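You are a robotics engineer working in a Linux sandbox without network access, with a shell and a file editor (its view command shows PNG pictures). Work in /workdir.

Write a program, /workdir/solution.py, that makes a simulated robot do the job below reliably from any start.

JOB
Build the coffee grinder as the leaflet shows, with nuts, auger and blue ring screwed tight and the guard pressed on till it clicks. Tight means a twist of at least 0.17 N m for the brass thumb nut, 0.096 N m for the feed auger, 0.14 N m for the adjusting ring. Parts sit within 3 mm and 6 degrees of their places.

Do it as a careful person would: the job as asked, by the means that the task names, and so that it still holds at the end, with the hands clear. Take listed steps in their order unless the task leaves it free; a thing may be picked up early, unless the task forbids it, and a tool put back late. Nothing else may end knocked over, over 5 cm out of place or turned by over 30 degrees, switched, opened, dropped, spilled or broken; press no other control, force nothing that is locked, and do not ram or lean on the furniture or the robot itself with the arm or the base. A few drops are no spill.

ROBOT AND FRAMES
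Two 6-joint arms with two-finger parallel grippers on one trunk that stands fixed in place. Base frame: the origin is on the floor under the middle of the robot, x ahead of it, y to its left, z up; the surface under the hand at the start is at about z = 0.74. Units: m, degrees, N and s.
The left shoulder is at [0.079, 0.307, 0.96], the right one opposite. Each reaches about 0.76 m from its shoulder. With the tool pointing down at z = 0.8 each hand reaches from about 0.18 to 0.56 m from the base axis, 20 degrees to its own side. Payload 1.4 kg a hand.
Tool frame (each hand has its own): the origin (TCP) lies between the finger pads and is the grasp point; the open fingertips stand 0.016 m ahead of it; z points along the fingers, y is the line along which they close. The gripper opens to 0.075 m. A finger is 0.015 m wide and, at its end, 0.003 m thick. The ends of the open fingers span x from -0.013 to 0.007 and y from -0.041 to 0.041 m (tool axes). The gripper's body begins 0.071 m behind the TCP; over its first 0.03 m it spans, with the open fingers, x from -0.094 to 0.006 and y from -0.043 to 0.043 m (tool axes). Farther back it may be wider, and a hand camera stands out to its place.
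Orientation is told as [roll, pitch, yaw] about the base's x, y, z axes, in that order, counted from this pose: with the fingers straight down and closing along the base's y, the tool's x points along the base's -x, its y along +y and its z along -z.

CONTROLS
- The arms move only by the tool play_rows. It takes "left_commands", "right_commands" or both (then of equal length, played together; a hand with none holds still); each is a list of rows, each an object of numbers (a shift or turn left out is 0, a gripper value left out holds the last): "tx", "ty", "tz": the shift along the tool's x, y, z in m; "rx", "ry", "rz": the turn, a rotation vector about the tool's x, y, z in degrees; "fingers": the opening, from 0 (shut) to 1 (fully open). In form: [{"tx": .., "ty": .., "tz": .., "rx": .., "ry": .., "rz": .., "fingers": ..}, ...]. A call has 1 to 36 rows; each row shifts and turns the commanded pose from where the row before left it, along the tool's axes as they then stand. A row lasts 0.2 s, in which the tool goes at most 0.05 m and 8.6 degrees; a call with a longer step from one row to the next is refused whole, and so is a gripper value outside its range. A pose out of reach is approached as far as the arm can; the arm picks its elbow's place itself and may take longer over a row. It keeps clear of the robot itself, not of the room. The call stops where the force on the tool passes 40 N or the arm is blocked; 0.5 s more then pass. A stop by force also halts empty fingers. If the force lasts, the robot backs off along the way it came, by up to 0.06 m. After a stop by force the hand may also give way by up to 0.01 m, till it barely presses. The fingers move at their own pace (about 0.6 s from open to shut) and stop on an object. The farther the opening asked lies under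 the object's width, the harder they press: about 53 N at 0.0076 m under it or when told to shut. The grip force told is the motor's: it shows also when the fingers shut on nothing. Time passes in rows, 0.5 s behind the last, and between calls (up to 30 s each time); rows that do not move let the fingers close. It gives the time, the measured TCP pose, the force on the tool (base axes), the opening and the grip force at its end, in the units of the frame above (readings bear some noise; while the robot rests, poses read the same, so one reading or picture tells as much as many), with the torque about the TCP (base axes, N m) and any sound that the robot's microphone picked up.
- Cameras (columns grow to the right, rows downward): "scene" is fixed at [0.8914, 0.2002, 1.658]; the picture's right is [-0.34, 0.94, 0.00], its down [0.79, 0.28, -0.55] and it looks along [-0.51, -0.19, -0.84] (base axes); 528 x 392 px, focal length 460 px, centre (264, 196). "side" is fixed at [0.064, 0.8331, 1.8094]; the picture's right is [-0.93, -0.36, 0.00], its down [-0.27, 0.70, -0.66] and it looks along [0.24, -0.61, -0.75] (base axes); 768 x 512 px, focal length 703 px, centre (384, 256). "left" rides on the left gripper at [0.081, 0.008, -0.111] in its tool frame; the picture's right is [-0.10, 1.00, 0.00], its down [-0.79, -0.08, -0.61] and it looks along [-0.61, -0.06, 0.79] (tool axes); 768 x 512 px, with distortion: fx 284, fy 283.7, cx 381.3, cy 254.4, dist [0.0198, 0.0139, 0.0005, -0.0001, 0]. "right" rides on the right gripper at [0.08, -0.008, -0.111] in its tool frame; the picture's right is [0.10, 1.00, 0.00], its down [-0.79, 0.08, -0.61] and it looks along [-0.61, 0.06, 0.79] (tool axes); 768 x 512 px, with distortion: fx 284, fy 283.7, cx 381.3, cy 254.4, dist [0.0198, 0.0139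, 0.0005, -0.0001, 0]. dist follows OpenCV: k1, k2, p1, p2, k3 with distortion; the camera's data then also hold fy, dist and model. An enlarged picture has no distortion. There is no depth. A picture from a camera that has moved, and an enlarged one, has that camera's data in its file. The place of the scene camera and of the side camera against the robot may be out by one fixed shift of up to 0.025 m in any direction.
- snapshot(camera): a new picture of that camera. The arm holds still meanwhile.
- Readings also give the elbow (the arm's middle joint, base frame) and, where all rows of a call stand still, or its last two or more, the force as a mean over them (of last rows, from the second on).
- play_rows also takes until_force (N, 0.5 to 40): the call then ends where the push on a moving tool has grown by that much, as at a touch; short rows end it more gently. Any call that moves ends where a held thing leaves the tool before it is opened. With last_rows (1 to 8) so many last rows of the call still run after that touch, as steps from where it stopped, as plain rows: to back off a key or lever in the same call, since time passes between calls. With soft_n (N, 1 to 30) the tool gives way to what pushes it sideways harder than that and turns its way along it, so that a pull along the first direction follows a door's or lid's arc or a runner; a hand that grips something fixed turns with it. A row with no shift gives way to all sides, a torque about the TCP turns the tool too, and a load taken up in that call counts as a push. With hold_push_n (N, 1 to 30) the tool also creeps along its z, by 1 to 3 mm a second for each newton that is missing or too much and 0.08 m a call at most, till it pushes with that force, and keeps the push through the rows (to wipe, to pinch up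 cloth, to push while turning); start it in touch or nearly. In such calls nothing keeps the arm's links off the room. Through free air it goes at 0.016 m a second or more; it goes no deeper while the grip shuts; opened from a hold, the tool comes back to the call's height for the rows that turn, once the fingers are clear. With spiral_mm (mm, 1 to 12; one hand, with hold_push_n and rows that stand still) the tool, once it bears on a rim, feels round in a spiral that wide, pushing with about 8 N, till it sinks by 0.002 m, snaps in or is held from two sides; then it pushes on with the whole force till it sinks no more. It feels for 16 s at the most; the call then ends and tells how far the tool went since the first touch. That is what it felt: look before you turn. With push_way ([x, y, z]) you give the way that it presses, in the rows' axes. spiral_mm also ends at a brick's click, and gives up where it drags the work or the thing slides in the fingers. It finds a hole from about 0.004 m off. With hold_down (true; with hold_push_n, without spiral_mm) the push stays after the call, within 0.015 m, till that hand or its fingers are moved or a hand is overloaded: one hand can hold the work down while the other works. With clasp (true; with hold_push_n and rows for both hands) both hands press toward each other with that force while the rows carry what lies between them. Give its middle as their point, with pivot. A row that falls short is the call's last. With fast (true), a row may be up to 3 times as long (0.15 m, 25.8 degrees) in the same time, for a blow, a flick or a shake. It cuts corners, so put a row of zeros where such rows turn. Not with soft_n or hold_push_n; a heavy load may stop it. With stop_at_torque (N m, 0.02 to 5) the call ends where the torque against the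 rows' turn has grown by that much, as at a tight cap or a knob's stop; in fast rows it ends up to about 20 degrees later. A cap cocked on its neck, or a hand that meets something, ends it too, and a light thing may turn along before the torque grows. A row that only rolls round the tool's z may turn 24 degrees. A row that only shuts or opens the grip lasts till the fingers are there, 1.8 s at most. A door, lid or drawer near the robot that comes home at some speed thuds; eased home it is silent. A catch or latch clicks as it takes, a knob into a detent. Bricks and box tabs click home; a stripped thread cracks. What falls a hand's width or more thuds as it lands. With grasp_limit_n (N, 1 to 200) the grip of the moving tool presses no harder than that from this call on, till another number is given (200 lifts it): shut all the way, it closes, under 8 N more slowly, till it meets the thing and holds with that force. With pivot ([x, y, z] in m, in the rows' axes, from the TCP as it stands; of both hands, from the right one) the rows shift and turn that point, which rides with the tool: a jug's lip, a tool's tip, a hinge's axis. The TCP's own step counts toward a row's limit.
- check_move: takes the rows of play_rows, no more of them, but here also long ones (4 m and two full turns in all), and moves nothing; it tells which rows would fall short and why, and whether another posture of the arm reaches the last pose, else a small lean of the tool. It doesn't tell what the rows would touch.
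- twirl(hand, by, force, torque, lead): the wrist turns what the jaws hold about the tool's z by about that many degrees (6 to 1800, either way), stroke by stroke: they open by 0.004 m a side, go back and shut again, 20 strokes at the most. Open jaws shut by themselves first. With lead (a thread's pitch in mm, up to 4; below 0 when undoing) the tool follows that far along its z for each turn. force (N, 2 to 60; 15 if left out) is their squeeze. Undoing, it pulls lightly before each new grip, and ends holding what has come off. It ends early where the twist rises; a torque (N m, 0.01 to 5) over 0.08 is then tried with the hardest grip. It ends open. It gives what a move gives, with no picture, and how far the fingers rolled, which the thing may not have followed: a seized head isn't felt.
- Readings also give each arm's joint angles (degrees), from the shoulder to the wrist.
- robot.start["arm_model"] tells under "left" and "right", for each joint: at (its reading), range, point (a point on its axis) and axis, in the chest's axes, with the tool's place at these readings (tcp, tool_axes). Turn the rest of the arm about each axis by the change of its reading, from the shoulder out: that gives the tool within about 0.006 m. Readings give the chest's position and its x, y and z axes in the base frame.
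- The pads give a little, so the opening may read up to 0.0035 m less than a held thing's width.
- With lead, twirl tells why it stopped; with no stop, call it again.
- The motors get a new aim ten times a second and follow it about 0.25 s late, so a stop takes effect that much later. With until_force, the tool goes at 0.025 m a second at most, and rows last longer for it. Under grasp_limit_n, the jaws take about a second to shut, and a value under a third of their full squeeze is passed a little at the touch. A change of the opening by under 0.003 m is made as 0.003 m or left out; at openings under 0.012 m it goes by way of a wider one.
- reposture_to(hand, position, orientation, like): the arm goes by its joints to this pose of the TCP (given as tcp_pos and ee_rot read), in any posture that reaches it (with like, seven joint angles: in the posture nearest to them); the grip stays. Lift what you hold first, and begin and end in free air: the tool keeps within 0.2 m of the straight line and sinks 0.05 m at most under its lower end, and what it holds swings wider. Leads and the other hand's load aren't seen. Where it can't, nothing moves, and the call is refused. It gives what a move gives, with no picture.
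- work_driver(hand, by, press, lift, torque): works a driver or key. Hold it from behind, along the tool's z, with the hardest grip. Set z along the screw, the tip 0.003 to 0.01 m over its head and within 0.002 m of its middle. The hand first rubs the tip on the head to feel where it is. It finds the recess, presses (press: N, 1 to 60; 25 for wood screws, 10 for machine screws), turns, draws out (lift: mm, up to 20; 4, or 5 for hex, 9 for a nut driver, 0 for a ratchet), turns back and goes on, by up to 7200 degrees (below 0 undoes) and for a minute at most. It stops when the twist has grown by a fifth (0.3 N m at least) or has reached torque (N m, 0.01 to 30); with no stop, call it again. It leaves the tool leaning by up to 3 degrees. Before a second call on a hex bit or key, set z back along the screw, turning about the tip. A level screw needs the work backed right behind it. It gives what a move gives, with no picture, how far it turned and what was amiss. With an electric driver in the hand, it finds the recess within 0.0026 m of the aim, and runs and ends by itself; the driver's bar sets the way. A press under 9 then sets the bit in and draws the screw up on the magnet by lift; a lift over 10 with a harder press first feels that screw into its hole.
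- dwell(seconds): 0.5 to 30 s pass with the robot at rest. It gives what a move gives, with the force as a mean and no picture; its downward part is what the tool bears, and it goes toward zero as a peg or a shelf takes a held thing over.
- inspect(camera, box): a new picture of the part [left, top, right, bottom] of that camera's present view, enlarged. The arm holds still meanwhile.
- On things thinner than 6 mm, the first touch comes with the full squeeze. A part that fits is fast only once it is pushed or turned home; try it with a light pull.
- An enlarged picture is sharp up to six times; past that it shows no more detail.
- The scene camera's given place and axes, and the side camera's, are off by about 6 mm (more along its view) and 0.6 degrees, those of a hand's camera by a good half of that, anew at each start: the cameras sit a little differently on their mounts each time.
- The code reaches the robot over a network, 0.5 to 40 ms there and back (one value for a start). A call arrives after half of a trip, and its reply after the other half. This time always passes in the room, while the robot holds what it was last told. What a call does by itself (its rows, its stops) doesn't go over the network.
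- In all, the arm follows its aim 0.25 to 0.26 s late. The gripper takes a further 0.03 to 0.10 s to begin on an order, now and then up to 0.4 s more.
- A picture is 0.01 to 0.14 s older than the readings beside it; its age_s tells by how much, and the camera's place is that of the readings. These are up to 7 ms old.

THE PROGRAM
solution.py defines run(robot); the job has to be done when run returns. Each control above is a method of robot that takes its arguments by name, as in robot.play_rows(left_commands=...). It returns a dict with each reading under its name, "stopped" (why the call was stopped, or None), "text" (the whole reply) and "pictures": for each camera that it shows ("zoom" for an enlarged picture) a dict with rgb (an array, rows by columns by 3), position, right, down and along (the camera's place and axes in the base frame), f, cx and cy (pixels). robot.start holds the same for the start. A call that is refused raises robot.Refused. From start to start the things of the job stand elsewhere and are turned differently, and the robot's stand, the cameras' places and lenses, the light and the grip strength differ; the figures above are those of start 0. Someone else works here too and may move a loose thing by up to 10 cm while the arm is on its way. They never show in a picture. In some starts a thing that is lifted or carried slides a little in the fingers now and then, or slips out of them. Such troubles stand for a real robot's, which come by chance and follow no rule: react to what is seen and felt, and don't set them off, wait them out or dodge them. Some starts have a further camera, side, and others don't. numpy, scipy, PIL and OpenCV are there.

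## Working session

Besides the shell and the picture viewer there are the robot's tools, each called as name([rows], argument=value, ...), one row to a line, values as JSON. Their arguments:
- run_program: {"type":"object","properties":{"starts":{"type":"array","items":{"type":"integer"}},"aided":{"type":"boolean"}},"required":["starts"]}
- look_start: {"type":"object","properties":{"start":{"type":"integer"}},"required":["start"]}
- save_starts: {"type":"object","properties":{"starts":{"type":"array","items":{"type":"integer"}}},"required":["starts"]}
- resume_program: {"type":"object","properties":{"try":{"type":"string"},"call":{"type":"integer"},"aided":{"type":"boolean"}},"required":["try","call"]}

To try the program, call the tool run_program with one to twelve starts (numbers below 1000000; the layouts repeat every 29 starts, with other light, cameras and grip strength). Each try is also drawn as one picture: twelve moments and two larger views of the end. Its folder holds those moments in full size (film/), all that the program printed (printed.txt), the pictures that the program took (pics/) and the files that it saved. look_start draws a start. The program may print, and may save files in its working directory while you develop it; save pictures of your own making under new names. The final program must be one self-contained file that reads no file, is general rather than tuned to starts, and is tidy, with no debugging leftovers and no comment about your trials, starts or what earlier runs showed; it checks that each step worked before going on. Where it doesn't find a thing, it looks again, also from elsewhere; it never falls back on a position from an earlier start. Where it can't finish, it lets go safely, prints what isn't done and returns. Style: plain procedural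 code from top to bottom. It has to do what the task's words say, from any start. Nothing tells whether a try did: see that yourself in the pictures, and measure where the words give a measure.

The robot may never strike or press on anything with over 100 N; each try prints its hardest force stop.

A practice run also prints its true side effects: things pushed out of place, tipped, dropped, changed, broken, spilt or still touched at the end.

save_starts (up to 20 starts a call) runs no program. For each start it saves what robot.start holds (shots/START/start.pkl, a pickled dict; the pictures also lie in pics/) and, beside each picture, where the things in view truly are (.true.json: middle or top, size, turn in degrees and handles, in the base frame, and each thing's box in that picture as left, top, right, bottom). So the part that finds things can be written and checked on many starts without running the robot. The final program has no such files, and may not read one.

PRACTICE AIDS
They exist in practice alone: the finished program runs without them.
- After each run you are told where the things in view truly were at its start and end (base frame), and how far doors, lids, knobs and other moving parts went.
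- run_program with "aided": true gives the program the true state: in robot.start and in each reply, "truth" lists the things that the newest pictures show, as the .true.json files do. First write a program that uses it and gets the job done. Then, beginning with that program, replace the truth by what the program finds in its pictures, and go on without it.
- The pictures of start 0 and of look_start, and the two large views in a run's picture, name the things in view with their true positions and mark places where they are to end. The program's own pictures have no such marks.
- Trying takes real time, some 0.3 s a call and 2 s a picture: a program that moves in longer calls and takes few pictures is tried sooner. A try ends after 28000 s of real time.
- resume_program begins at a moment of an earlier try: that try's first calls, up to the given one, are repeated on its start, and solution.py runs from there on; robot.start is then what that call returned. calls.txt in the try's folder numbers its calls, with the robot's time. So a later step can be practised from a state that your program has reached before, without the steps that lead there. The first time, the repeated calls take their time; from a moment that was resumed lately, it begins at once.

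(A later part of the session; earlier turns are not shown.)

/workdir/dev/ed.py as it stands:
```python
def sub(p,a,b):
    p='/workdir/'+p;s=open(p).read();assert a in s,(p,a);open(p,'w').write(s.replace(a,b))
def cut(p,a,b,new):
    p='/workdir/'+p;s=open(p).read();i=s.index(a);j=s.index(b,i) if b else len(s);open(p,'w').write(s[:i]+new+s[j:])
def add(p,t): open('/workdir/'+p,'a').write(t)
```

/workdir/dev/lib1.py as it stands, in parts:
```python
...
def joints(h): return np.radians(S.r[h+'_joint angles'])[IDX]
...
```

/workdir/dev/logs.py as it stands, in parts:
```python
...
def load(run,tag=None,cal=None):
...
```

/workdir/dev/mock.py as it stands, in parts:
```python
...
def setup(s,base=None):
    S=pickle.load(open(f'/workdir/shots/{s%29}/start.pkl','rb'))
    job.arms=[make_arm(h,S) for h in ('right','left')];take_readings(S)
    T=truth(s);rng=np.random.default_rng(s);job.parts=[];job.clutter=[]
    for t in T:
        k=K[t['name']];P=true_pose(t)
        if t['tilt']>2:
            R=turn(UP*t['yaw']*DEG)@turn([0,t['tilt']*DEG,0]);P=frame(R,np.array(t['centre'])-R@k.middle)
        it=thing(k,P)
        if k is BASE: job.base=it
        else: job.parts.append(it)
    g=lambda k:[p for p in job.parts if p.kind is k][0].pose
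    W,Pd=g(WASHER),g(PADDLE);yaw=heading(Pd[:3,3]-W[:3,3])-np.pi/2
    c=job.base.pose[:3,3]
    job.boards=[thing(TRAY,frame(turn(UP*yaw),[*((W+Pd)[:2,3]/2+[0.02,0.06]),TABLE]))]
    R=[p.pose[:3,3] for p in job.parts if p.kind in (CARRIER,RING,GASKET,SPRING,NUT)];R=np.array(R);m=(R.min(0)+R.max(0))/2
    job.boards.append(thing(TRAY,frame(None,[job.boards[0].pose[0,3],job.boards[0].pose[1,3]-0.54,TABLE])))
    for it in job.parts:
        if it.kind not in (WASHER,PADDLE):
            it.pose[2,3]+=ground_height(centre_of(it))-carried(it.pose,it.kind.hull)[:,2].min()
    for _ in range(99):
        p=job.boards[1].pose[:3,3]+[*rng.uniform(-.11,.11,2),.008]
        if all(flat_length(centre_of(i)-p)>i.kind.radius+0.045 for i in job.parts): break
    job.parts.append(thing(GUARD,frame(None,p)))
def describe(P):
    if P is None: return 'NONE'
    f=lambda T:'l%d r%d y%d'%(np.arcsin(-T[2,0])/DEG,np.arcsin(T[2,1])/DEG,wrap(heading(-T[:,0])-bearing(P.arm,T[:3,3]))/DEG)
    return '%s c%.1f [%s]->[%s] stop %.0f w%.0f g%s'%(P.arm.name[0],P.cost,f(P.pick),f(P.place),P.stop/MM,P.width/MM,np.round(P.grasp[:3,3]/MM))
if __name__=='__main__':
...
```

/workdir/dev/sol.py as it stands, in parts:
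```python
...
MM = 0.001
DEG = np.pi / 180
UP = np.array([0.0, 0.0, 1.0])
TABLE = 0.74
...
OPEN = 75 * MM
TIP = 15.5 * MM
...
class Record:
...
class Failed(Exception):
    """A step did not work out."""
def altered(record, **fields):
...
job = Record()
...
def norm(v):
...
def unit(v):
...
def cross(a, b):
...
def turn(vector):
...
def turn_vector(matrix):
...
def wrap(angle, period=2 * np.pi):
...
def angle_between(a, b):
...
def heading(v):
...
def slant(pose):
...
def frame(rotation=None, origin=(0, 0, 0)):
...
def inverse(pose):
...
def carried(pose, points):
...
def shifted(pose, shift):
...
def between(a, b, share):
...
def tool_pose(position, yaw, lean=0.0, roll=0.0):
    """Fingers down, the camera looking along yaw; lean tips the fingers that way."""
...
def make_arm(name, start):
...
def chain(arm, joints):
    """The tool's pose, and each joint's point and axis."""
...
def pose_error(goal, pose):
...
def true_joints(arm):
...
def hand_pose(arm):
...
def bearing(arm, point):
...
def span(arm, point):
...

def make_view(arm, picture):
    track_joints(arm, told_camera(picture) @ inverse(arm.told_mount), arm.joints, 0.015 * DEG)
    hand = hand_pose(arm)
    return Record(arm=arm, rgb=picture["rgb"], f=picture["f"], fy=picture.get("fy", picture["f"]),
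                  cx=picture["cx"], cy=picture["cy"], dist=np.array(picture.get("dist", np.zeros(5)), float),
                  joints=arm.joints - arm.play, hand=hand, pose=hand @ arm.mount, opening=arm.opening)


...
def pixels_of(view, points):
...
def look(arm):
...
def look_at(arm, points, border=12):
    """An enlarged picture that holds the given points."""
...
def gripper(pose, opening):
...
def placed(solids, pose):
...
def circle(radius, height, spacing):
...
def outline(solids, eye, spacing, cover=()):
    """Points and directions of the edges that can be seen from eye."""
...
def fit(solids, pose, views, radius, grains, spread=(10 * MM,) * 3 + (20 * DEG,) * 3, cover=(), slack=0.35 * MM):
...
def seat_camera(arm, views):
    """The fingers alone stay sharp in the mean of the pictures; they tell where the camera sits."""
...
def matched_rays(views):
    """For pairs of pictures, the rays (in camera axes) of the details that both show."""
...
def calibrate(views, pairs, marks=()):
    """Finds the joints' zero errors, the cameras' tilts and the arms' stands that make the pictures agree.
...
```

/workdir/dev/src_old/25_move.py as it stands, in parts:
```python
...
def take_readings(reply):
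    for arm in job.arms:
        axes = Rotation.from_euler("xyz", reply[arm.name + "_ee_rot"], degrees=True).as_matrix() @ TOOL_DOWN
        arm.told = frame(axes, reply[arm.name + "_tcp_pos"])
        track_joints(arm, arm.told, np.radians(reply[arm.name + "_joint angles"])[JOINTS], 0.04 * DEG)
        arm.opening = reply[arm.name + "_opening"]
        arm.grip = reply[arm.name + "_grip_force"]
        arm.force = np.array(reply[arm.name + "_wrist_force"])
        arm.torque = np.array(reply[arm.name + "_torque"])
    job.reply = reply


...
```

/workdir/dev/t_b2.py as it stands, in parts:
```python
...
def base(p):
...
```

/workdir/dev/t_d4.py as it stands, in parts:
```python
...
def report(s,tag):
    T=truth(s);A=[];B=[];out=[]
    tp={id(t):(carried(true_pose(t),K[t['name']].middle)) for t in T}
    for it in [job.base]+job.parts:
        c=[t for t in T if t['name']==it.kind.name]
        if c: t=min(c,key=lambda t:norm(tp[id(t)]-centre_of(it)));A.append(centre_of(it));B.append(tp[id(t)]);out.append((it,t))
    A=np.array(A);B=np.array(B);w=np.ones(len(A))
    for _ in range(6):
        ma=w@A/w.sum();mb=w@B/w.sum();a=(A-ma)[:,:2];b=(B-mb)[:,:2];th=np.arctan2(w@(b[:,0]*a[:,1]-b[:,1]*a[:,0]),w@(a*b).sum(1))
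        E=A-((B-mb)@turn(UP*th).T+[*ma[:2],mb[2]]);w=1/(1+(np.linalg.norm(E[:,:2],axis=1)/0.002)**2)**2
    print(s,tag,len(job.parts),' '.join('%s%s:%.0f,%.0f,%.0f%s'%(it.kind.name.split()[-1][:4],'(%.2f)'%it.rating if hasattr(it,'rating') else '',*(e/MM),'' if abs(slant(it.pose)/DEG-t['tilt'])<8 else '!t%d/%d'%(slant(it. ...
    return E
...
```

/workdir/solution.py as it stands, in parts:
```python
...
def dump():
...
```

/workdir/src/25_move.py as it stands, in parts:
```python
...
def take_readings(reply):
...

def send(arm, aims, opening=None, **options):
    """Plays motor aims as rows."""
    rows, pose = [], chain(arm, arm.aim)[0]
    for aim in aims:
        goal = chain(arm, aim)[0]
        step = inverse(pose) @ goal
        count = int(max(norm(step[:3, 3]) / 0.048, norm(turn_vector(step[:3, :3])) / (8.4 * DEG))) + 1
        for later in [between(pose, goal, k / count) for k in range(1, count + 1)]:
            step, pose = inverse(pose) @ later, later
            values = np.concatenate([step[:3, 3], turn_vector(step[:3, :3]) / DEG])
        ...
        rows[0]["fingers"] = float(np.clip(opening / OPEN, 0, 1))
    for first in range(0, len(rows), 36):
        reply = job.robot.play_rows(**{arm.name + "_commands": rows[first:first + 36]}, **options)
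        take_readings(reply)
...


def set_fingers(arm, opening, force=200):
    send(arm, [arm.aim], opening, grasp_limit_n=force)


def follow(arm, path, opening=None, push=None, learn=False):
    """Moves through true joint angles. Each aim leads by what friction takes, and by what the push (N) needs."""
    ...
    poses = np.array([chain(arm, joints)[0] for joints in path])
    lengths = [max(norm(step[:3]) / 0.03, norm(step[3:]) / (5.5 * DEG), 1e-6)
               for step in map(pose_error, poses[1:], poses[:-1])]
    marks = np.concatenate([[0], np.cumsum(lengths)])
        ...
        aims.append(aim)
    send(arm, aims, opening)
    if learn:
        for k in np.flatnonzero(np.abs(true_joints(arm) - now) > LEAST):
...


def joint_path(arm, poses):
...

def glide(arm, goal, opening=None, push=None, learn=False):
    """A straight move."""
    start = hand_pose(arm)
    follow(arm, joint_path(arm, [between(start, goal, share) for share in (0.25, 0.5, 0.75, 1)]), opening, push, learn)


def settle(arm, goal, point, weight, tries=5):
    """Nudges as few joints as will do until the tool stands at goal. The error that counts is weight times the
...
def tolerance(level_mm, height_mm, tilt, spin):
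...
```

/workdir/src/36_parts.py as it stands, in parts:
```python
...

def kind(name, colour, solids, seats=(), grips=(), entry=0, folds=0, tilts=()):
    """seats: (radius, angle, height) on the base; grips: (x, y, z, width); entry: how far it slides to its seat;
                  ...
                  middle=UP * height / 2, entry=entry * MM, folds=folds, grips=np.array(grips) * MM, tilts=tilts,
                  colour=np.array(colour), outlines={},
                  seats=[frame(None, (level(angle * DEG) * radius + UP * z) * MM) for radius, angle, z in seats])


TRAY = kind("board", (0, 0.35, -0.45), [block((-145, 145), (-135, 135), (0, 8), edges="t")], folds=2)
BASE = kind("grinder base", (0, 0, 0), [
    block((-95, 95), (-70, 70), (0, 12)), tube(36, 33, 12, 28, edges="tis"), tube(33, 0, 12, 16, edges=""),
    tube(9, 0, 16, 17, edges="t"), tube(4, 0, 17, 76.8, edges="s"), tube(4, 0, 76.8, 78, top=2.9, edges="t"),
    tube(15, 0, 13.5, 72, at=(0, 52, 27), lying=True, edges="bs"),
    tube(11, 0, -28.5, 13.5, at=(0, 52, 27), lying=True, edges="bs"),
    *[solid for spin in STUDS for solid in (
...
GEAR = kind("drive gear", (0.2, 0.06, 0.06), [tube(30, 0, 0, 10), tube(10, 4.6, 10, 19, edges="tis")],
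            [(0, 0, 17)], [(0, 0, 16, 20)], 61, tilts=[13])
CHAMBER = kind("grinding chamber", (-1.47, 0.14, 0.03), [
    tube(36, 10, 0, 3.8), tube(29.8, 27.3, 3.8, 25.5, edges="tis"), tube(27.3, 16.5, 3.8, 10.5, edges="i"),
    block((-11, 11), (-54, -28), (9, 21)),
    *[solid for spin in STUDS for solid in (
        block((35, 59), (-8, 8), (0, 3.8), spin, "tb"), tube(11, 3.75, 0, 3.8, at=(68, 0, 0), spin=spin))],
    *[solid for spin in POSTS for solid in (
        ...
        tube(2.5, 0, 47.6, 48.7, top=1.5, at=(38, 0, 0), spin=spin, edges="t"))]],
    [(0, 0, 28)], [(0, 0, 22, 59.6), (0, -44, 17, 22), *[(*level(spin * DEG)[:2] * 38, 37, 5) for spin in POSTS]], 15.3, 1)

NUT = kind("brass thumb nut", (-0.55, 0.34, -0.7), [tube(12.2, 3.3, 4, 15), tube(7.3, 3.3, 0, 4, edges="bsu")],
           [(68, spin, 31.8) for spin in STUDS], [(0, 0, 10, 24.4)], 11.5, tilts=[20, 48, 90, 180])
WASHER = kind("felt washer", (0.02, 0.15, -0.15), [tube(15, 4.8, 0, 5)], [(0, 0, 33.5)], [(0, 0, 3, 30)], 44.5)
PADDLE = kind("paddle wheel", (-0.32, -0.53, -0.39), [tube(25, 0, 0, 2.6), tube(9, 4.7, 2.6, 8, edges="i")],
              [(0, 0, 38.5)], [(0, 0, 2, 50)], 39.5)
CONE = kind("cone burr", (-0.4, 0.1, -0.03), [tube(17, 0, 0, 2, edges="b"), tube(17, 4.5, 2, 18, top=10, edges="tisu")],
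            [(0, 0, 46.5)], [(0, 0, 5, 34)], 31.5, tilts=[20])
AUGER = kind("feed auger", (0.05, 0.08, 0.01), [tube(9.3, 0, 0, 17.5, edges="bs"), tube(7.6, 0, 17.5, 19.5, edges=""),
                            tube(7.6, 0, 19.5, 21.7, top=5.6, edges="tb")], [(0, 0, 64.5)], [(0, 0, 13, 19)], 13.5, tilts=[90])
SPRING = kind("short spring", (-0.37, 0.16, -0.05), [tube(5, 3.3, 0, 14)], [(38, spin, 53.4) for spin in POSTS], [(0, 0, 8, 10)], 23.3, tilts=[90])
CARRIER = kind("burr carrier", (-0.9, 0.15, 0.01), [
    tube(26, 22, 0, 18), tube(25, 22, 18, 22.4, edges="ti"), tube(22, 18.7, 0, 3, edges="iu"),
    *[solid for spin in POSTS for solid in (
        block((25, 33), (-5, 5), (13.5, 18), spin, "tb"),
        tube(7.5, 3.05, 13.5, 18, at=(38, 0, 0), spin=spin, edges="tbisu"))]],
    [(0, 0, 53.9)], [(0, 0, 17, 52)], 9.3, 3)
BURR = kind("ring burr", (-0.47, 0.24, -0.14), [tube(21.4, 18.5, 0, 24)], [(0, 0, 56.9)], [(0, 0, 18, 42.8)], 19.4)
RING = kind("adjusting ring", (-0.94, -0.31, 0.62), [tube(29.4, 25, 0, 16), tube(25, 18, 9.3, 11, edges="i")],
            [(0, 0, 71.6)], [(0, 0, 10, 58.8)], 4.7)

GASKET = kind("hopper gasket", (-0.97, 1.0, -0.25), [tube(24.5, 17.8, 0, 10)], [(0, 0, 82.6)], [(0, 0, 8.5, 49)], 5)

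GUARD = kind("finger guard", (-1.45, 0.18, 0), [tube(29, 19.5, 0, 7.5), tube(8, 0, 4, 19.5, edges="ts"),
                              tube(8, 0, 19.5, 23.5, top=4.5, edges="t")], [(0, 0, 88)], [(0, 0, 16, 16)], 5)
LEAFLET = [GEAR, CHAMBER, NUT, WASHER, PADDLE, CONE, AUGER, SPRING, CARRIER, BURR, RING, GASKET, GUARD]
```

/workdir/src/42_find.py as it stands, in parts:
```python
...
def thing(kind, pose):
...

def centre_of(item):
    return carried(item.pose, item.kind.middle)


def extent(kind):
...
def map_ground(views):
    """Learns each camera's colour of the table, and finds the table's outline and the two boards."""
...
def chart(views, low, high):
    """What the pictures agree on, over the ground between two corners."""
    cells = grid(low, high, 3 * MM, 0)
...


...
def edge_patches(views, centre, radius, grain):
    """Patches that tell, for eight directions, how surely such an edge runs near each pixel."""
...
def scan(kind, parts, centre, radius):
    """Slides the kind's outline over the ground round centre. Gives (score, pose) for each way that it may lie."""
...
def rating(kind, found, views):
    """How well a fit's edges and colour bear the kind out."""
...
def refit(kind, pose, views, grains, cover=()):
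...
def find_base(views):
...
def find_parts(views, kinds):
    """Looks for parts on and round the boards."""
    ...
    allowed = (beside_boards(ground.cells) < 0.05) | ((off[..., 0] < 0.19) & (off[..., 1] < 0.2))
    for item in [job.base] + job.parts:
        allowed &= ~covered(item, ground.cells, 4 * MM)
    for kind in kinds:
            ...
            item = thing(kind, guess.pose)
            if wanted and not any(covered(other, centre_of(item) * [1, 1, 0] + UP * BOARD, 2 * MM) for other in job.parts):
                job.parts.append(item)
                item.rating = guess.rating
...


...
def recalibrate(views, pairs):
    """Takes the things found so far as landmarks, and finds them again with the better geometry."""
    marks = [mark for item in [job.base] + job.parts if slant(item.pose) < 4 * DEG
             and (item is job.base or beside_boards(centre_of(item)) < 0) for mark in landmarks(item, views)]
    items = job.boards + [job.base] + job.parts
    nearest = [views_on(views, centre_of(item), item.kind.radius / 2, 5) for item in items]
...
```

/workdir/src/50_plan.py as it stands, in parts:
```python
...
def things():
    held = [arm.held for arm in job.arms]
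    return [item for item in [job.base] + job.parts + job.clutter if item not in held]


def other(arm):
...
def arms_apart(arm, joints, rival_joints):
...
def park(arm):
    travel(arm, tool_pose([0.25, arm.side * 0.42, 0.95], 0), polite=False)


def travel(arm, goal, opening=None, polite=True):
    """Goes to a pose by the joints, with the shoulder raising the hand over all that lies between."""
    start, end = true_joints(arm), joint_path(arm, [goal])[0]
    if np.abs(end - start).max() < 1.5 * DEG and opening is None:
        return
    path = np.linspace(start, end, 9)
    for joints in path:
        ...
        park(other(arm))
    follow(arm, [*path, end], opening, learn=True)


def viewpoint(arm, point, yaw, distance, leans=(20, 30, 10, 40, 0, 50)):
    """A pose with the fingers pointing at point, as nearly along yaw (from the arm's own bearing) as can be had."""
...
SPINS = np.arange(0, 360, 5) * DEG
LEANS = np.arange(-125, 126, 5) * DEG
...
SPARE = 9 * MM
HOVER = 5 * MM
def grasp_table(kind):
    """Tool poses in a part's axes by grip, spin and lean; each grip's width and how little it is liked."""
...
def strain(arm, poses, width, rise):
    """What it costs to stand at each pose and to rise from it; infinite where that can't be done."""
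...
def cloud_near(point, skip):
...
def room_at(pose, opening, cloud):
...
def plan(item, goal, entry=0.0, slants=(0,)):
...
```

```bash
cd /workdir/dev; python3 - <<'EOF'
from ed import *
p='src/25_move.py'
sub(p,'def send(arm, aims, opening=None, **options):','def send(arm, aims, opening=None, pace=1, **options):')
sub(p,'norm(turn_vector(step[:3, :3])) / (8.4 * DEG))) + 1','norm(turn_vector(step[:3, :3])) / (8.4 * DEG)) / pace) + 1')
sub(p,'    for first in range(0, len(rows), 36):\n','    if pace > 1:\n        options["fast"] = True\n    for first in range(0, len(rows), 36):\n')
sub(p,'def follow(arm, path, opening=None, push=None, learn=False):','def follow(arm, path, opening=None, push=None, learn=False, pace=1):')
sub(p,'norm(step[3:]) / (5.5 * DEG), 1e-6)\n','norm(step[3:]) / (5.5 * DEG), 1e-6) / pace\n')
sub(p,'    send(arm, aims, opening)\n','    send(arm, aims, opening, pace)\n')
sub(p,'def glide(arm, goal, opening=None, push=None, learn=False):','def glide(arm, goal, opening=None, push=None, learn=False, pace=1):')
sub(p,'''    follow(arm, joint_path(arm, [between(start, goal, share) for share in (0.25, 0.5, 0.75, 1)]), opening, push, learn)''','''    path = joint_path(arm, [between(start, goal, share) for share in (0.25, 0.5, 0.75, 1)])
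    follow(arm, path, opening, push, learn, pace)''')
p='src/42_find.py'
sub(p,'''def centre_of(item):''','''def parts_of(kind):
    return [item for item in job.things if item.kind is kind]


def centre_of(item):''')
sub(p,'for item in [job.base] + job.parts:\n        allowed','for item in job.things:\n        allowed')
sub(p,'for other in job.parts):\n                job.parts.append(item)','for other in job.things):\n                job.things.append(item)')
sub(p,'for item in [job.base] + job.parts if slant','for item in job.things if slant')
sub(p,'job.boards + [job.base] + job.parts','job.boards + job.things')
sub('src/50_plan.py','[job.base] + job.parts + job.clutter','job.things')
sub('dev/mock.py',"    job.parts.append(thing(GUARD,frame(None,p)))","    job.parts.append(thing(GUARD,frame(None,p)));job.things=[job.base]+job.parts")
sub('dev/t_d4.py','job.parts=[];','job.things=[job.base];');sub('dev/t_d4.py','[job.base]+job.parts','job.things');sub('dev/t_d4.py','len(job.parts)','len(job.things)')
EOF
cat > ../src/60_look.py <<'EOF'


# ---------------------------------------------------------------- looking

SURVEY = [(0.32, 0.44, 0.93, 10, -5, 0), (0.45, 0.48, 0.92, 75, 10, 0), (0.47, 0.42, 0.93, -20, 15, 14),
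          (0.47, 0.32, 0.93, 85, 0, -10), (0.56, 0.30, 0.92, 5, 28, -10), (0.52, 0.13, 0.92, 25, 25, 5),
          (0.45, 0.20, 0.93, -90, 0, 0), (0.42, 0.04, 0.92, -45, 10, 15), (0.38, 0.08, 0.93, 50, 0, 0),
          (0.29, 0.18, 0.91, 15, -18, -10)]


def tour(arm):
    """Pictures of the arm's half of the table from many sides."""
    views = []
    for x, y, z, yaw, lean, roll in SURVEY:
        travel(arm, tool_pose([x, arm.side * y, z], arm.side * yaw * DEG, lean * DEG, arm.side * roll * DEG), pace=2)
        views.append(look(arm))
    park(arm)
    return views


def survey():
    """Finds the arms' true geometry, the boards, the base and the parts."""
    views = [arm.lens for arm in job.arms]
    for arm in job.arms:
        park(arm)
    for arm in job.arms:
        views += tour(arm)
        seat_camera(arm, [view for view in views if view.arm is arm])
    pairs = matched_rays(views)
    calibrate(views, pairs)
    map_ground(views)
    job.base = thing(BASE, find_base(views).pose)
    job.base.seat = np.eye(4)
    job.things.append(job.base)
    find_parts(views, (CHAMBER, GUARD, CARRIER, RING, GASKET, PADDLE, GEAR, BURR))
    recalibrate(views, pairs)
    find_parts(views, (NUT, CONE, WASHER, AUGER, SPRING))


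def ball(centre, radius):
    return centre + unit(np.random.default_rng(0).normal(size=(60, 3))) * radius


def solids_of(items):
    return [solid for item in items for solid in placed(item.kind.solids, item.pose)]


def fine_grains(kind):
    return (2, 1.2, 0.7, 0.45) if kind.radius > 35 * MM else (1.2, 0.7, 0.4, 0.25)


def study(item):
    """Looks at a loose part closely from two sides. Tells how well the pictures bear it out."""
    kind, centre, views = item.kind, centre_of(item), []
    arm = min(job.arms, key=lambda arm: span(arm, centre))
    yaws = np.array([-40, 40]) * DEG
    for yaw in yaws[::-1] if arm.side * arm.joints[5] < 0 else yaws:
        travel(arm, viewpoint(arm, centre, yaw, 0.06 + 0.8 * kind.radius), OPEN, pace=2)
        views.append(look_at(arm, ball(centre, extent(kind) + 16 * MM)))
    grains = fine_grains(kind)
    scans = scan(kind, edge_patches(views, centre, extent(kind) + 10 * MM, grains[1] * MM), centre, 8 * MM)
    poses = [item.pose] + [pose for _, pose in scans[:5 if kind.tilts else 1]]
    found = [refit(kind, pose, views, grains[:3]) for pose in poses]
    best = refit(kind, max(found, key=lambda guess: guess.score).pose, views, grains[2:])
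    item.pose = best.pose
    return rating(kind, best, views)


def built():
    return [item for item in job.things if item.seat is not None]


def move_base(pose):
    for item in built():
        item.pose = pose @ item.seat


def fit_assembly(view, cover):
    """Where a picture shows the base with what is built on it."""
    solids = [solid for item in built() for solid in placed(item.kind.solids, item.seat)]
    start = frame(turn(UP * heading(job.base.pose[:, 0])), [*job.base.pose[:2, 3], TABLE])
    spread = (4 * MM, 4 * MM, 1 * MM, 0.3 * DEG, 0.3 * DEG, 2 * DEG)
    return fit(solids, start, [view], 0.16, (1.6, 0.9, 0.5), spread, cover, slack=0.01 * MM)


def watch(arm, point):
    """Lets the other hand look on from its own side."""
    watcher = other(arm)
    for distance in (0.27, 0.33, 0.4):
        pose = viewpoint(watcher, point, -watcher.side * 25 * DEG, distance, (45, 35, 55, 25))
        if arms_apart(watcher, joint_path(watcher, [pose])[0], true_joints(arm)) > 0.1:
            break
    if angle_between(hand_pose(watcher)[:3, 2], point - hand_pose(watcher)[:3, 3]) > 14 * DEG or watcher.opening < 0.07:
        travel(watcher, pose, OPEN, polite=False, pace=2)


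def two_views(arm, point, radius):
    """Pictures of the work by both hands, made to agree on the assembly. Tells also what covers the work in them."""
    hand = hand_pose(arm)
    cover = [gripper(hand, arm.opening)] + (placed(arm.held.kind.solids, hand @ arm.held.grasp) if arm.held else [])
    views = [look_at(eye, ball(point, radius)) for eye in (arm, other(arm))]
    for view in views:
        found = fit_assembly(view, cover)
        view.score = found.score
        if view.arm is arm:
            move_base(found.pose)
        else:
            change = job.base.pose @ inverse(found.pose)
            view.pose, view.hand = change @ view.pose, change @ view.hand
    return views


def sight_held(arm):
    """Finds how a part that hangs over its seat sits in the fingers, and where the seat is."""
    item, kind = arm.held, arm.held.kind
    views = two_views(arm, carried(hand_pose(arm) @ item.grasp, -UP * 12 * MM), max(kind.radius + 10 * MM, 45 * MM))
    to_tool = inverse(views[0].hand)
    local = [altered(view, pose=to_tool @ view.pose, hand=to_tool @ view.hand) for view in views]
    cover = [gripper(np.eye(4), arm.opening)] + placed(solids_of(built()), to_tool)
    spread = (2.5 * MM, 0.6 * MM, 2.5 * MM, 2 * DEG, 6 * DEG, 3 * DEG)
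    found = fit(kind.solids, item.grasp, local, extent(kind) + kind.height / 2, fine_grains(kind), spread, cover, 0.15 * MM)
    item.grasp = found.pose
    return found.score


def sight_seated(arm, item, heights):
    """Finds a part on the assembly, trying it at these heights over where it is believed to be."""
    kind = item.kind
    believed, item.seat = inverse(job.base.pose) @ item.pose, None
    views = two_views(arm, centre_of(item), max(kind.radius + 10 * MM, 45 * MM))
    cover = [gripper(hand_pose(arm), arm.opening)] + solids_of(built())
    spread = (1.5 * MM, 1.5 * MM, 3 * MM, 4 * DEG, 4 * DEG, 3 * DEG)
    radius, grains = extent(kind) + kind.height / 2, fine_grains(kind)
    found = [fit(kind.solids, shifted(job.base.pose @ believed, UP * height), views, radius, grains[1:], spread, cover, 0.15 * MM)
             for height in heights]
    best = max(found, key=lambda guess: guess.score)
    item.pose, item.seat = best.pose, inverse(job.base.pose) @ best.pose
    return best.score
EOF
cat > ../src/70_work.py <<'EOF'


# ---------------------------------------------------------------- handling parts

def seat_of(kind, number):
    """Where a part belongs, going by the part that it rests on."""
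    host = {SPRING: CHAMBER, CARRIER: CHAMBER, BURR: CARRIER, RING: CARRIER, GASKET: RING, GUARD: RING}.get(kind)
    if host is None:
        return job.base.pose @ kind.seats[number]
    under = parts_of(host)[0].seat
    under = frame(turn(UP * heading(under[:, 0])), under[:3, 3])
    return job.base.pose @ under @ inverse(host.seats[0]) @ kind.seats[number]


def take(item, way):
    arm, kind = way.arm, item.kind
    grasp, over = way.grasp, UP * (kind.height + 8 * MM)
    travel(arm, shifted(way.pick, UP * 25 * MM), way.width + SPARE, pace=2)
    view = look_at(arm, ball(centre_of(item), extent(kind) + 16 * MM))
    spread = (3 * MM, 3 * MM, 0.3 * MM, 1 * DEG, 1 * DEG, 2 * DEG)
    found = fit(kind.solids, item.pose, [view], extent(kind) + kind.height / 2, fine_grains(kind), spread, slack=0.05 * MM)
    if found.score < 0.15:
        raise Failed("the %s isn't under the hand" % kind.name)
    item.pose = found.pose
    pick = item.pose @ inverse(grasp)
    glide(arm, shifted(pick, UP * 8 * MM), learn=True)
    settle(arm, shifted(pick, UP * 8 * MM), UP * TIP, tolerance(1.5, 5, 2.5, 3), 2)
    glide(arm, pick)
    settle(arm, pick, UP * TIP, tolerance(1.8, 0.9, 3, 3), 3)
    set_fingers(arm, 0, kind.squeeze)
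    if abs(arm.opening - way.width + 1 * MM) > 3.5 * MM and kind is not GASKET:
        raise Failed("the fingers missed the %s" % kind.name)
    item.grasp = inverse(hand_pose(arm)) @ item.pose
    item.grasp[1, 3] = grasp[1, 3]
    arm.held = item
    glide(arm, shifted(hand_pose(arm), UP * 28 * MM))


def lined_up(arm, seat):
    """The tool's pose that puts the held part on seat with the least turn."""
    item = arm.held
    spin = heading((inverse(seat) @ hand_pose(arm) @ item.grasp)[:, 0])
    if item.kind.folds:
        spin -= wrap(spin, 2 * np.pi / item.kind.folds)
    return seat @ frame(turn(UP * spin)) @ inverse(item.grasp)


def height_over(arm, seat):
    return (hand_pose(arm) @ arm.held.grasp)[2, 3] - seat[2, 3]


def shoulder_sink(arm, point):
    """How a point of the tool moves for each radian that the shoulder alone lets it down."""
    pose, points, axes = chain(arm, true_joints(arm))
    return cross(axes[1], carried(pose, point) - points[1])


def sink(arm, point, depth, push=None):
    follow(arm, [true_joints(arm) + np.eye(6)[1] * depth / -shoulder_sink(arm, point)[2]], push=push)


def aim_over(arm, seat):
    """Sets the part where the shoulder alone will lower it onto its pin."""
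    kind, foot = arm.held.kind, arm.held.grasp[:3, 3]
    slope = shoulder_sink(arm, foot)
    slope /= -slope[2]
    shear = np.eye(6)
    shear[:2, 2] = slope[:2]
    goal = shifted(lined_up(arm, seat), UP * (kind.entry - 1 * MM) - slope * (HOVER + 1 * MM))
    spin = np.clip(0.6 * MM / kind.radius / DEG, 0, 3) if kind.folds else 20
    return settle(arm, goal, foot, tolerance(0.55, 2.5, 1.5, spin) @ shear, 7)


def enter(arm, number):
    """Gets the held part onto its pin or into its bore."""
    item, kind = arm.held, arm.held.kind
    for attempt in range(5):
        if sight_held(arm) < 0.12:
            raise Failed("the %s isn't seen in the fingers" % kind.name)
        seat = seat_of(kind, number)
        aim_over(arm, seat)
        sink(arm, item.grasp[:3, 3], height_over(arm, seat) - kind.entry + 5 * MM)
        if height_over(arm, seat) > kind.entry - 2.5 * MM:
            sink(arm, item.grasp[:3, 3], 3 * MM, -UP * 4)
        if height_over(arm, seat) < kind.entry - 2.5 * MM or kind in (NUT, AUGER, RING, GUARD):
            return seat
        sink(arm, item.grasp[:3, 3], -HOVER - 1 * MM)
    raise Failed("the %s doesn't go onto its place" % kind.name)


def let_go(arm, width):
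    item = arm.held
    item.pose, arm.held = hand_pose(arm) @ item.grasp, None
    follow(arm, [true_joints(arm)])
    set_fingers(arm, width + 5 * MM)
    return item


def bring(item, way, number):
    arm, kind = way.arm, item.kind
    travel(arm, shifted(way.place @ way.grasp @ inverse(item.grasp), UP * (kind.entry + 9 * MM)), pace=1.5)
    watch(arm, way.place[:3, 3] + UP * kind.entry / 2)
    return enter(arm, number)


def withdraw(arm):
    top = max(carried(item.pose, item.kind.hull)[:, 2].max() for item in built())
    hand = hand_pose(arm)
    glide(arm, shifted(hand, UP * max(top + 22 * MM - hand[2, 3], 25 * MM)), pace=1.5)
    set_fingers(arm, OPEN)


def lower_on(arm, way, seat):
    item = arm.held
    glide(arm, shifted(lined_up(arm, seat), UP * (way.stop - 1 * MM * (way.stop == 0))))
    let_go(arm, way.width)
    drop = item.pose[2, 3] - seat[2, 3]
    item.pose = shifted(item.pose, -UP * drop)
    withdraw(arm)
    return sight_seated(arm, item, np.arange(-2 * MM, max(drop, 0) + 5 * MM, 3.5 * MM))


def stroke_plan(item, low):
    """The longest run of tool poses, clockwise round a seated part, along which the fingers can hold it."""
    table, widths, dislike = grasp_table(item.kind)
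    cloud, best = cloud_near(low, item), None
    for arm in sorted(job.arms, key=lambda arm: span(arm, low)):
        for poses, width, extra in zip(frame(None, low) @ table[:3], widths, dislike):
            cost = strain(arm, poses, width, item.kind.entry + 10 * MM)
            for lean in np.flatnonzero((LEANS > -1 * DEG) & (LEANS < 51 * DEG)):
                run = []
                for spin in range(2 * len(SPINS), 0, -1):
                    pose = poses[spin % len(SPINS), lean]
                    fits = np.isfinite(cost[spin % len(SPINS), lean]) and room_at(pose, width + 7 * MM, cloud) > 2 * MM
                    run = run + [pose] if fits else []
                    merit = min(len(run), 42) - 4 * extra - LEANS[lean] / (5 * DEG) - 20 * span(arm, low)
                    if len(run) > 3 and (best is None or merit > best.merit):
                        best = Record(arm=arm, merit=merit, poses=run, width=width)
    if best is None:
        raise Failed("no hand can turn the %s" % item.kind.name)
    return best
EOF
python3 - <<'EOF'
from ed import *
p='src/50_plan.py'
sub(p,'polite=True):','polite=True, pace=1):');sub(p,'follow(arm, [*path, end], opening, learn=True)','follow(arm, [*path, end], opening, learn=True, pace=pace)')
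sub(p,'0.95], 0), polite=False)','0.95], 0), polite=False, pace=2)')
sub(p,'''    if np.abs(end - start).max() < 1.5 * DEG and opening is None:
        return
''','')
p='src/36_parts.py'
sub(p,'folds=0, tilts=()):','folds=0, tilts=(), squeeze=20):');sub(p,'outlines={},','outlines={}, squeeze=squeeze,')
sub(p,'15.3, 1)','15.3, 1, squeeze=35)');sub(p,'[(0, 0, 8.5, 49)], 5)','[(0, 0, 8.5, 49)], 5, squeeze=4)')
EOF
cat > devkit.py <<'EOF'

import pickle, time, sys, os, glob, json, functools, traceback
np.set_printoptions(precision=2,suppress=True,linewidth=170)
KINDS={k.name:k for k in [TRAY,BASE]+LEAFLET}
def start_number(): return int(os.getcwd().split('start')[-1].split('_')[0])
class Proxy:
    def __init__(s,robot,calls=0): s.r=robot;s.calls=calls;s.Refused=robot.Refused;s.start=robot.start
    def __getattr__(s,name):
        def call(**k):
            out=getattr(s.r,name)(**k);s.calls+=1
            if 'clock' in out:
                odd=[l for l in out['text'].split('\n') if not any(l.startswith(w) for w in ('clock','left_','right_','chest'))and l.strip()]
                if out['stopped'] or any(w in out['text'] for w in ('click','thud','crack','reach','sound')): say('  !!',out['stopped'],*odd)
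            return out
        return call
T0=time.time()
def say(*a): print('%d t%.0f r%.0f'%(job.robot.calls,job.reply['clock'],time.time()-T0),*a,flush=True)
class Pk(pickle.Pickler):
    def persistent_id(s,o):
        if isinstance(o,Record) and KINDS.get(getattr(o,'name',0)) is o: return ('kind',o.name)
        if isinstance(o,Proxy) or (isinstance(o,np.ndarray) and o.ndim>=2 and o.shape[:2]==(512,768)): return ('none',0)
    def reducer_override(s,o):
        return (dict,(),None,None,iter([('__rec',1),*vars(o).items()])) if isinstance(o,Record) else NotImplemented
class Un(pickle.Unpickler):
    def persistent_load(s,p): return KINDS[p[1]] if p[0]=='kind' else None
def revive(o,memo):
    if id(o) in memo: return memo[id(o)]
    if isinstance(o,dict) and o.get('__rec'):
        r=memo[id(o)]=Record();vars(r).update({k:revive(v,memo) for k,v in o.items() if k!='__rec'});return r
    if isinstance(o,(list,tuple)): return type(o)(revive(v,memo) for v in o)
    if isinstance(o,dict): return {k:revive(v,memo) for k,v in o.items()}
    return o
def thaw(f): raw=Un(f).load();return revive(raw,{})
def checkpoint(tag=''):
    job.reply={k:v for k,v in job.reply.items() if k!='pictures'}
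    with open('ck%d.pkl'%job.robot.calls,'wb') as f: Pk(f).dump(job)
    say('CHECKPOINT',tag)
def restore(robot,run,call):
    vars(job).update(vars(thaw(open(f'/workdir/runs/{run}/ck{call}.pkl','rb'))));job.robot=Proxy(robot,call)
def begin(robot):
    job.robot=Proxy(robot); job.arms=[make_arm(h,robot.start) for h in ('right','left')];job.things=[]
    take_readings(robot.start)
    for a in job.arms: a.lens=make_view(a,robot.start['pictures'][a.name])
def mm(v): return np.round(np.asarray(v)/MM,1)
def rel(P,Q):
    e=inverse(Q)@P;return '%s tilt %.1f spin %.1f'%(mm(e[:3,3]),slant(e)/DEG,heading(e[:,0])/DEG)
def describe(P):
    if P is None: return 'NONE'
    f=lambda T:'l%d r%d y%d'%(np.arcsin(-T[2,0])/DEG,np.arcsin(T[2,1])/DEG,wrap(heading(-T[:,0])-bearing(P.arm,T[:3,3]))/DEG)
    return '%s c%.1f [%s]->[%s] stop %.0f w%.0f g%s'%(P.arm.name[0],P.cost,f(P.pick),f(P.place),P.stop/MM,P.width/MM,np.round(P.grasp[:3,3]/MM))
def state(a): return 'F %s T %s open %.1f grip %.0f'%(a.force,a.torque,a.opening/MM,job.reply[a.name+'_grip_force'])
def wrap_log(name,after,before=None):
    f=globals()[name]
    @functools.wraps(f)
    def g(*a,**k):
        b=before(*a,**k) if before else None
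        out=f(*a,**k);after(out,b,*a,**k);return out
    globals()[name]=g
def draw(view,groups,size=384):
    im=(255*(view.rgb/255.)**0.7).astype(np.uint8)
    for solids,cover,col in groups:
        p,w=outline(solids,view.pose[:3,3],1.2*MM,cover)
        for q in pixels_of(view,p): cv2.circle(im,tuple(np.int32(np.clip(q,-5000,5000)*16)),20,col,-1,cv2.LINE_AA,4)
    return im
RECENT=[]
def _view(out,b,*a,**k):
    out.call=job.robot.calls;RECENT.append(out);del RECENT[:-3]
wrap_log('make_view',_view)
def snap(tag,n,item,pose,others=True):
    views=RECENT[-n:];own=placed(item.kind.solids,pose);rest=solids_of([i for i in built() if i is not item]) if others else []
    hands=[gripper(hand_pose(a),a.opening) for a in job.arms] if others else []
    ims=[draw(v,[(own,rest+hands,(255,0,0))]+([(rest,own+hands,(0,255,255))] if rest else [])) for v in views]
    os.makedirs('ov',exist_ok=True);name='ov/%03d_%s_%s'%(job.robot.calls,tag,item.kind.name.replace(' ','')[-8:])
    cv2.imwrite(name+'.jpg',np.hstack(ims)[...,::-1],[1,88])
    with open(name+'.pkl','wb') as f: Pk(f).dump(Record(views=views,item=item,pose=pose,things=job.things,arms=job.arms,boards=job.boards,base=job.base))
def _study(out,b,item): say('study',item.kind.name,'%.2f'%out,'moved',mm(centre_of(item)-b),'at',mm(centre_of(item)),'tilt %.0f'%(slant(item.pose)/DEG));snap('study',2,item,item.pose,False)
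wrap_log('study',_study,lambda item:centre_of(item))
def _held(out,b,arm):
    it=arm.held;say(' held %.2f'%out,'views',[round(v.score,2) for v in RECENT[-2:]],'grasp change',mm(it.grasp[:3,3]-b[0][:3,3]),turn_vector(it.grasp[:3,:3]@b[0][:3,:3].T)/DEG,'base',rel(job.base.pose,b[1]));snap('held',2,it,hand_pose(arm)@it.grasp)
wrap_log('sight_held',_held,lambda arm:(arm.held.grasp.copy(),job.base.pose.copy()))
def _seated(out,b,arm,item,*a):
    s=min(item.kind.seats,key=lambda s:norm((s-item.seat)[:3,3]));say(' seated',item.kind.name,'%.2f'%out,[round(v.score,2) for v in RECENT[-2:]],rel(item.seat,s));snap('seat',2,item,item.pose)
wrap_log('sight_seated',_seated)
def _settle(out,b,arm,goal,point,*a,**k):
    e=pose_error(goal@frame(None,point),hand_pose(arm)@frame(None,point));say('  settle %d moves'%(job.robot.calls-b[0]),'from',mm(b[1][:3]),'to %.1f'%out,mm(e[:3]),e[3:]/DEG)
wrap_log('settle',_settle,lambda arm,goal,point,*a,**k:(job.robot.calls,pose_error(goal@frame(None,point),hand_pose(arm)@frame(None,point))))
def _sink(out,b,arm,point,depth,*a,**k): say('  sink',mm(depth),'went',mm(carried(hand_pose(arm),point)-b),state(arm))
wrap_log('sink',_sink,lambda arm,point,*a,**k:carried(hand_pose(arm),point))
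wrap_log('set_fingers',lambda out,b,arm,o,*a,**k: o==0 and say('  shut',state(arm)))
wrap_log('plan',lambda out,b,item,*a,**k:say('plan',item.kind.name,describe(out)))
MOVES=[]
def _send(out,b,arm,aims,*a,**k): MOVES.append((job.robot.calls,arm.name,b,arm.aim.copy(),arm.joints.copy(),arm.force,arm.torque,arm.opening,arm.held and arm.held.kind.name))
wrap_log('send',_send,lambda arm,*a,**k:(arm.aim.copy(),arm.joints.copy()))
def finish(): pickle.dump(MOVES,open('moves.pkl','wb'))
def _survey(out,b):
    for a in job.arms: say(a.name,a.offset/DEG,turn_vector(a.stand[:3,:3])/DEG,'lag',a.lag.ravel()/DEG)
    say(*['%s %s t%d r%.2f;'%(i.kind.name,np.int32(centre_of(i)/MM),slant(i.pose)/DEG,getattr(i,'rating',0)) for i in job.things])
wrap_log('survey',_survey)
EOF
cat > x4.py <<'EOF'
def simple(kind,number=0):
    item=[i for i in parts_of(kind) if i.seat is None][0]
    study(item);way=plan(item,seat_of(kind,number),kind.entry);take(item,way);seat=bring(item,way,number)
    return item,way,seat
def run(robot):
    begin(robot)
    try:
        survey();checkpoint('survey')
        for kind in (GEAR,CHAMBER):
            item,way,seat=simple(kind);lower_on(way.arm,way,seat);checkpoint(kind.name)
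    except Exception: traceback.print_exc(file=sys.stdout)
    finish()
EOF
cd ..; python3 dev/build.py devkit.py x4.py; python3 -c "import solution"
```

```text
(no output)
```

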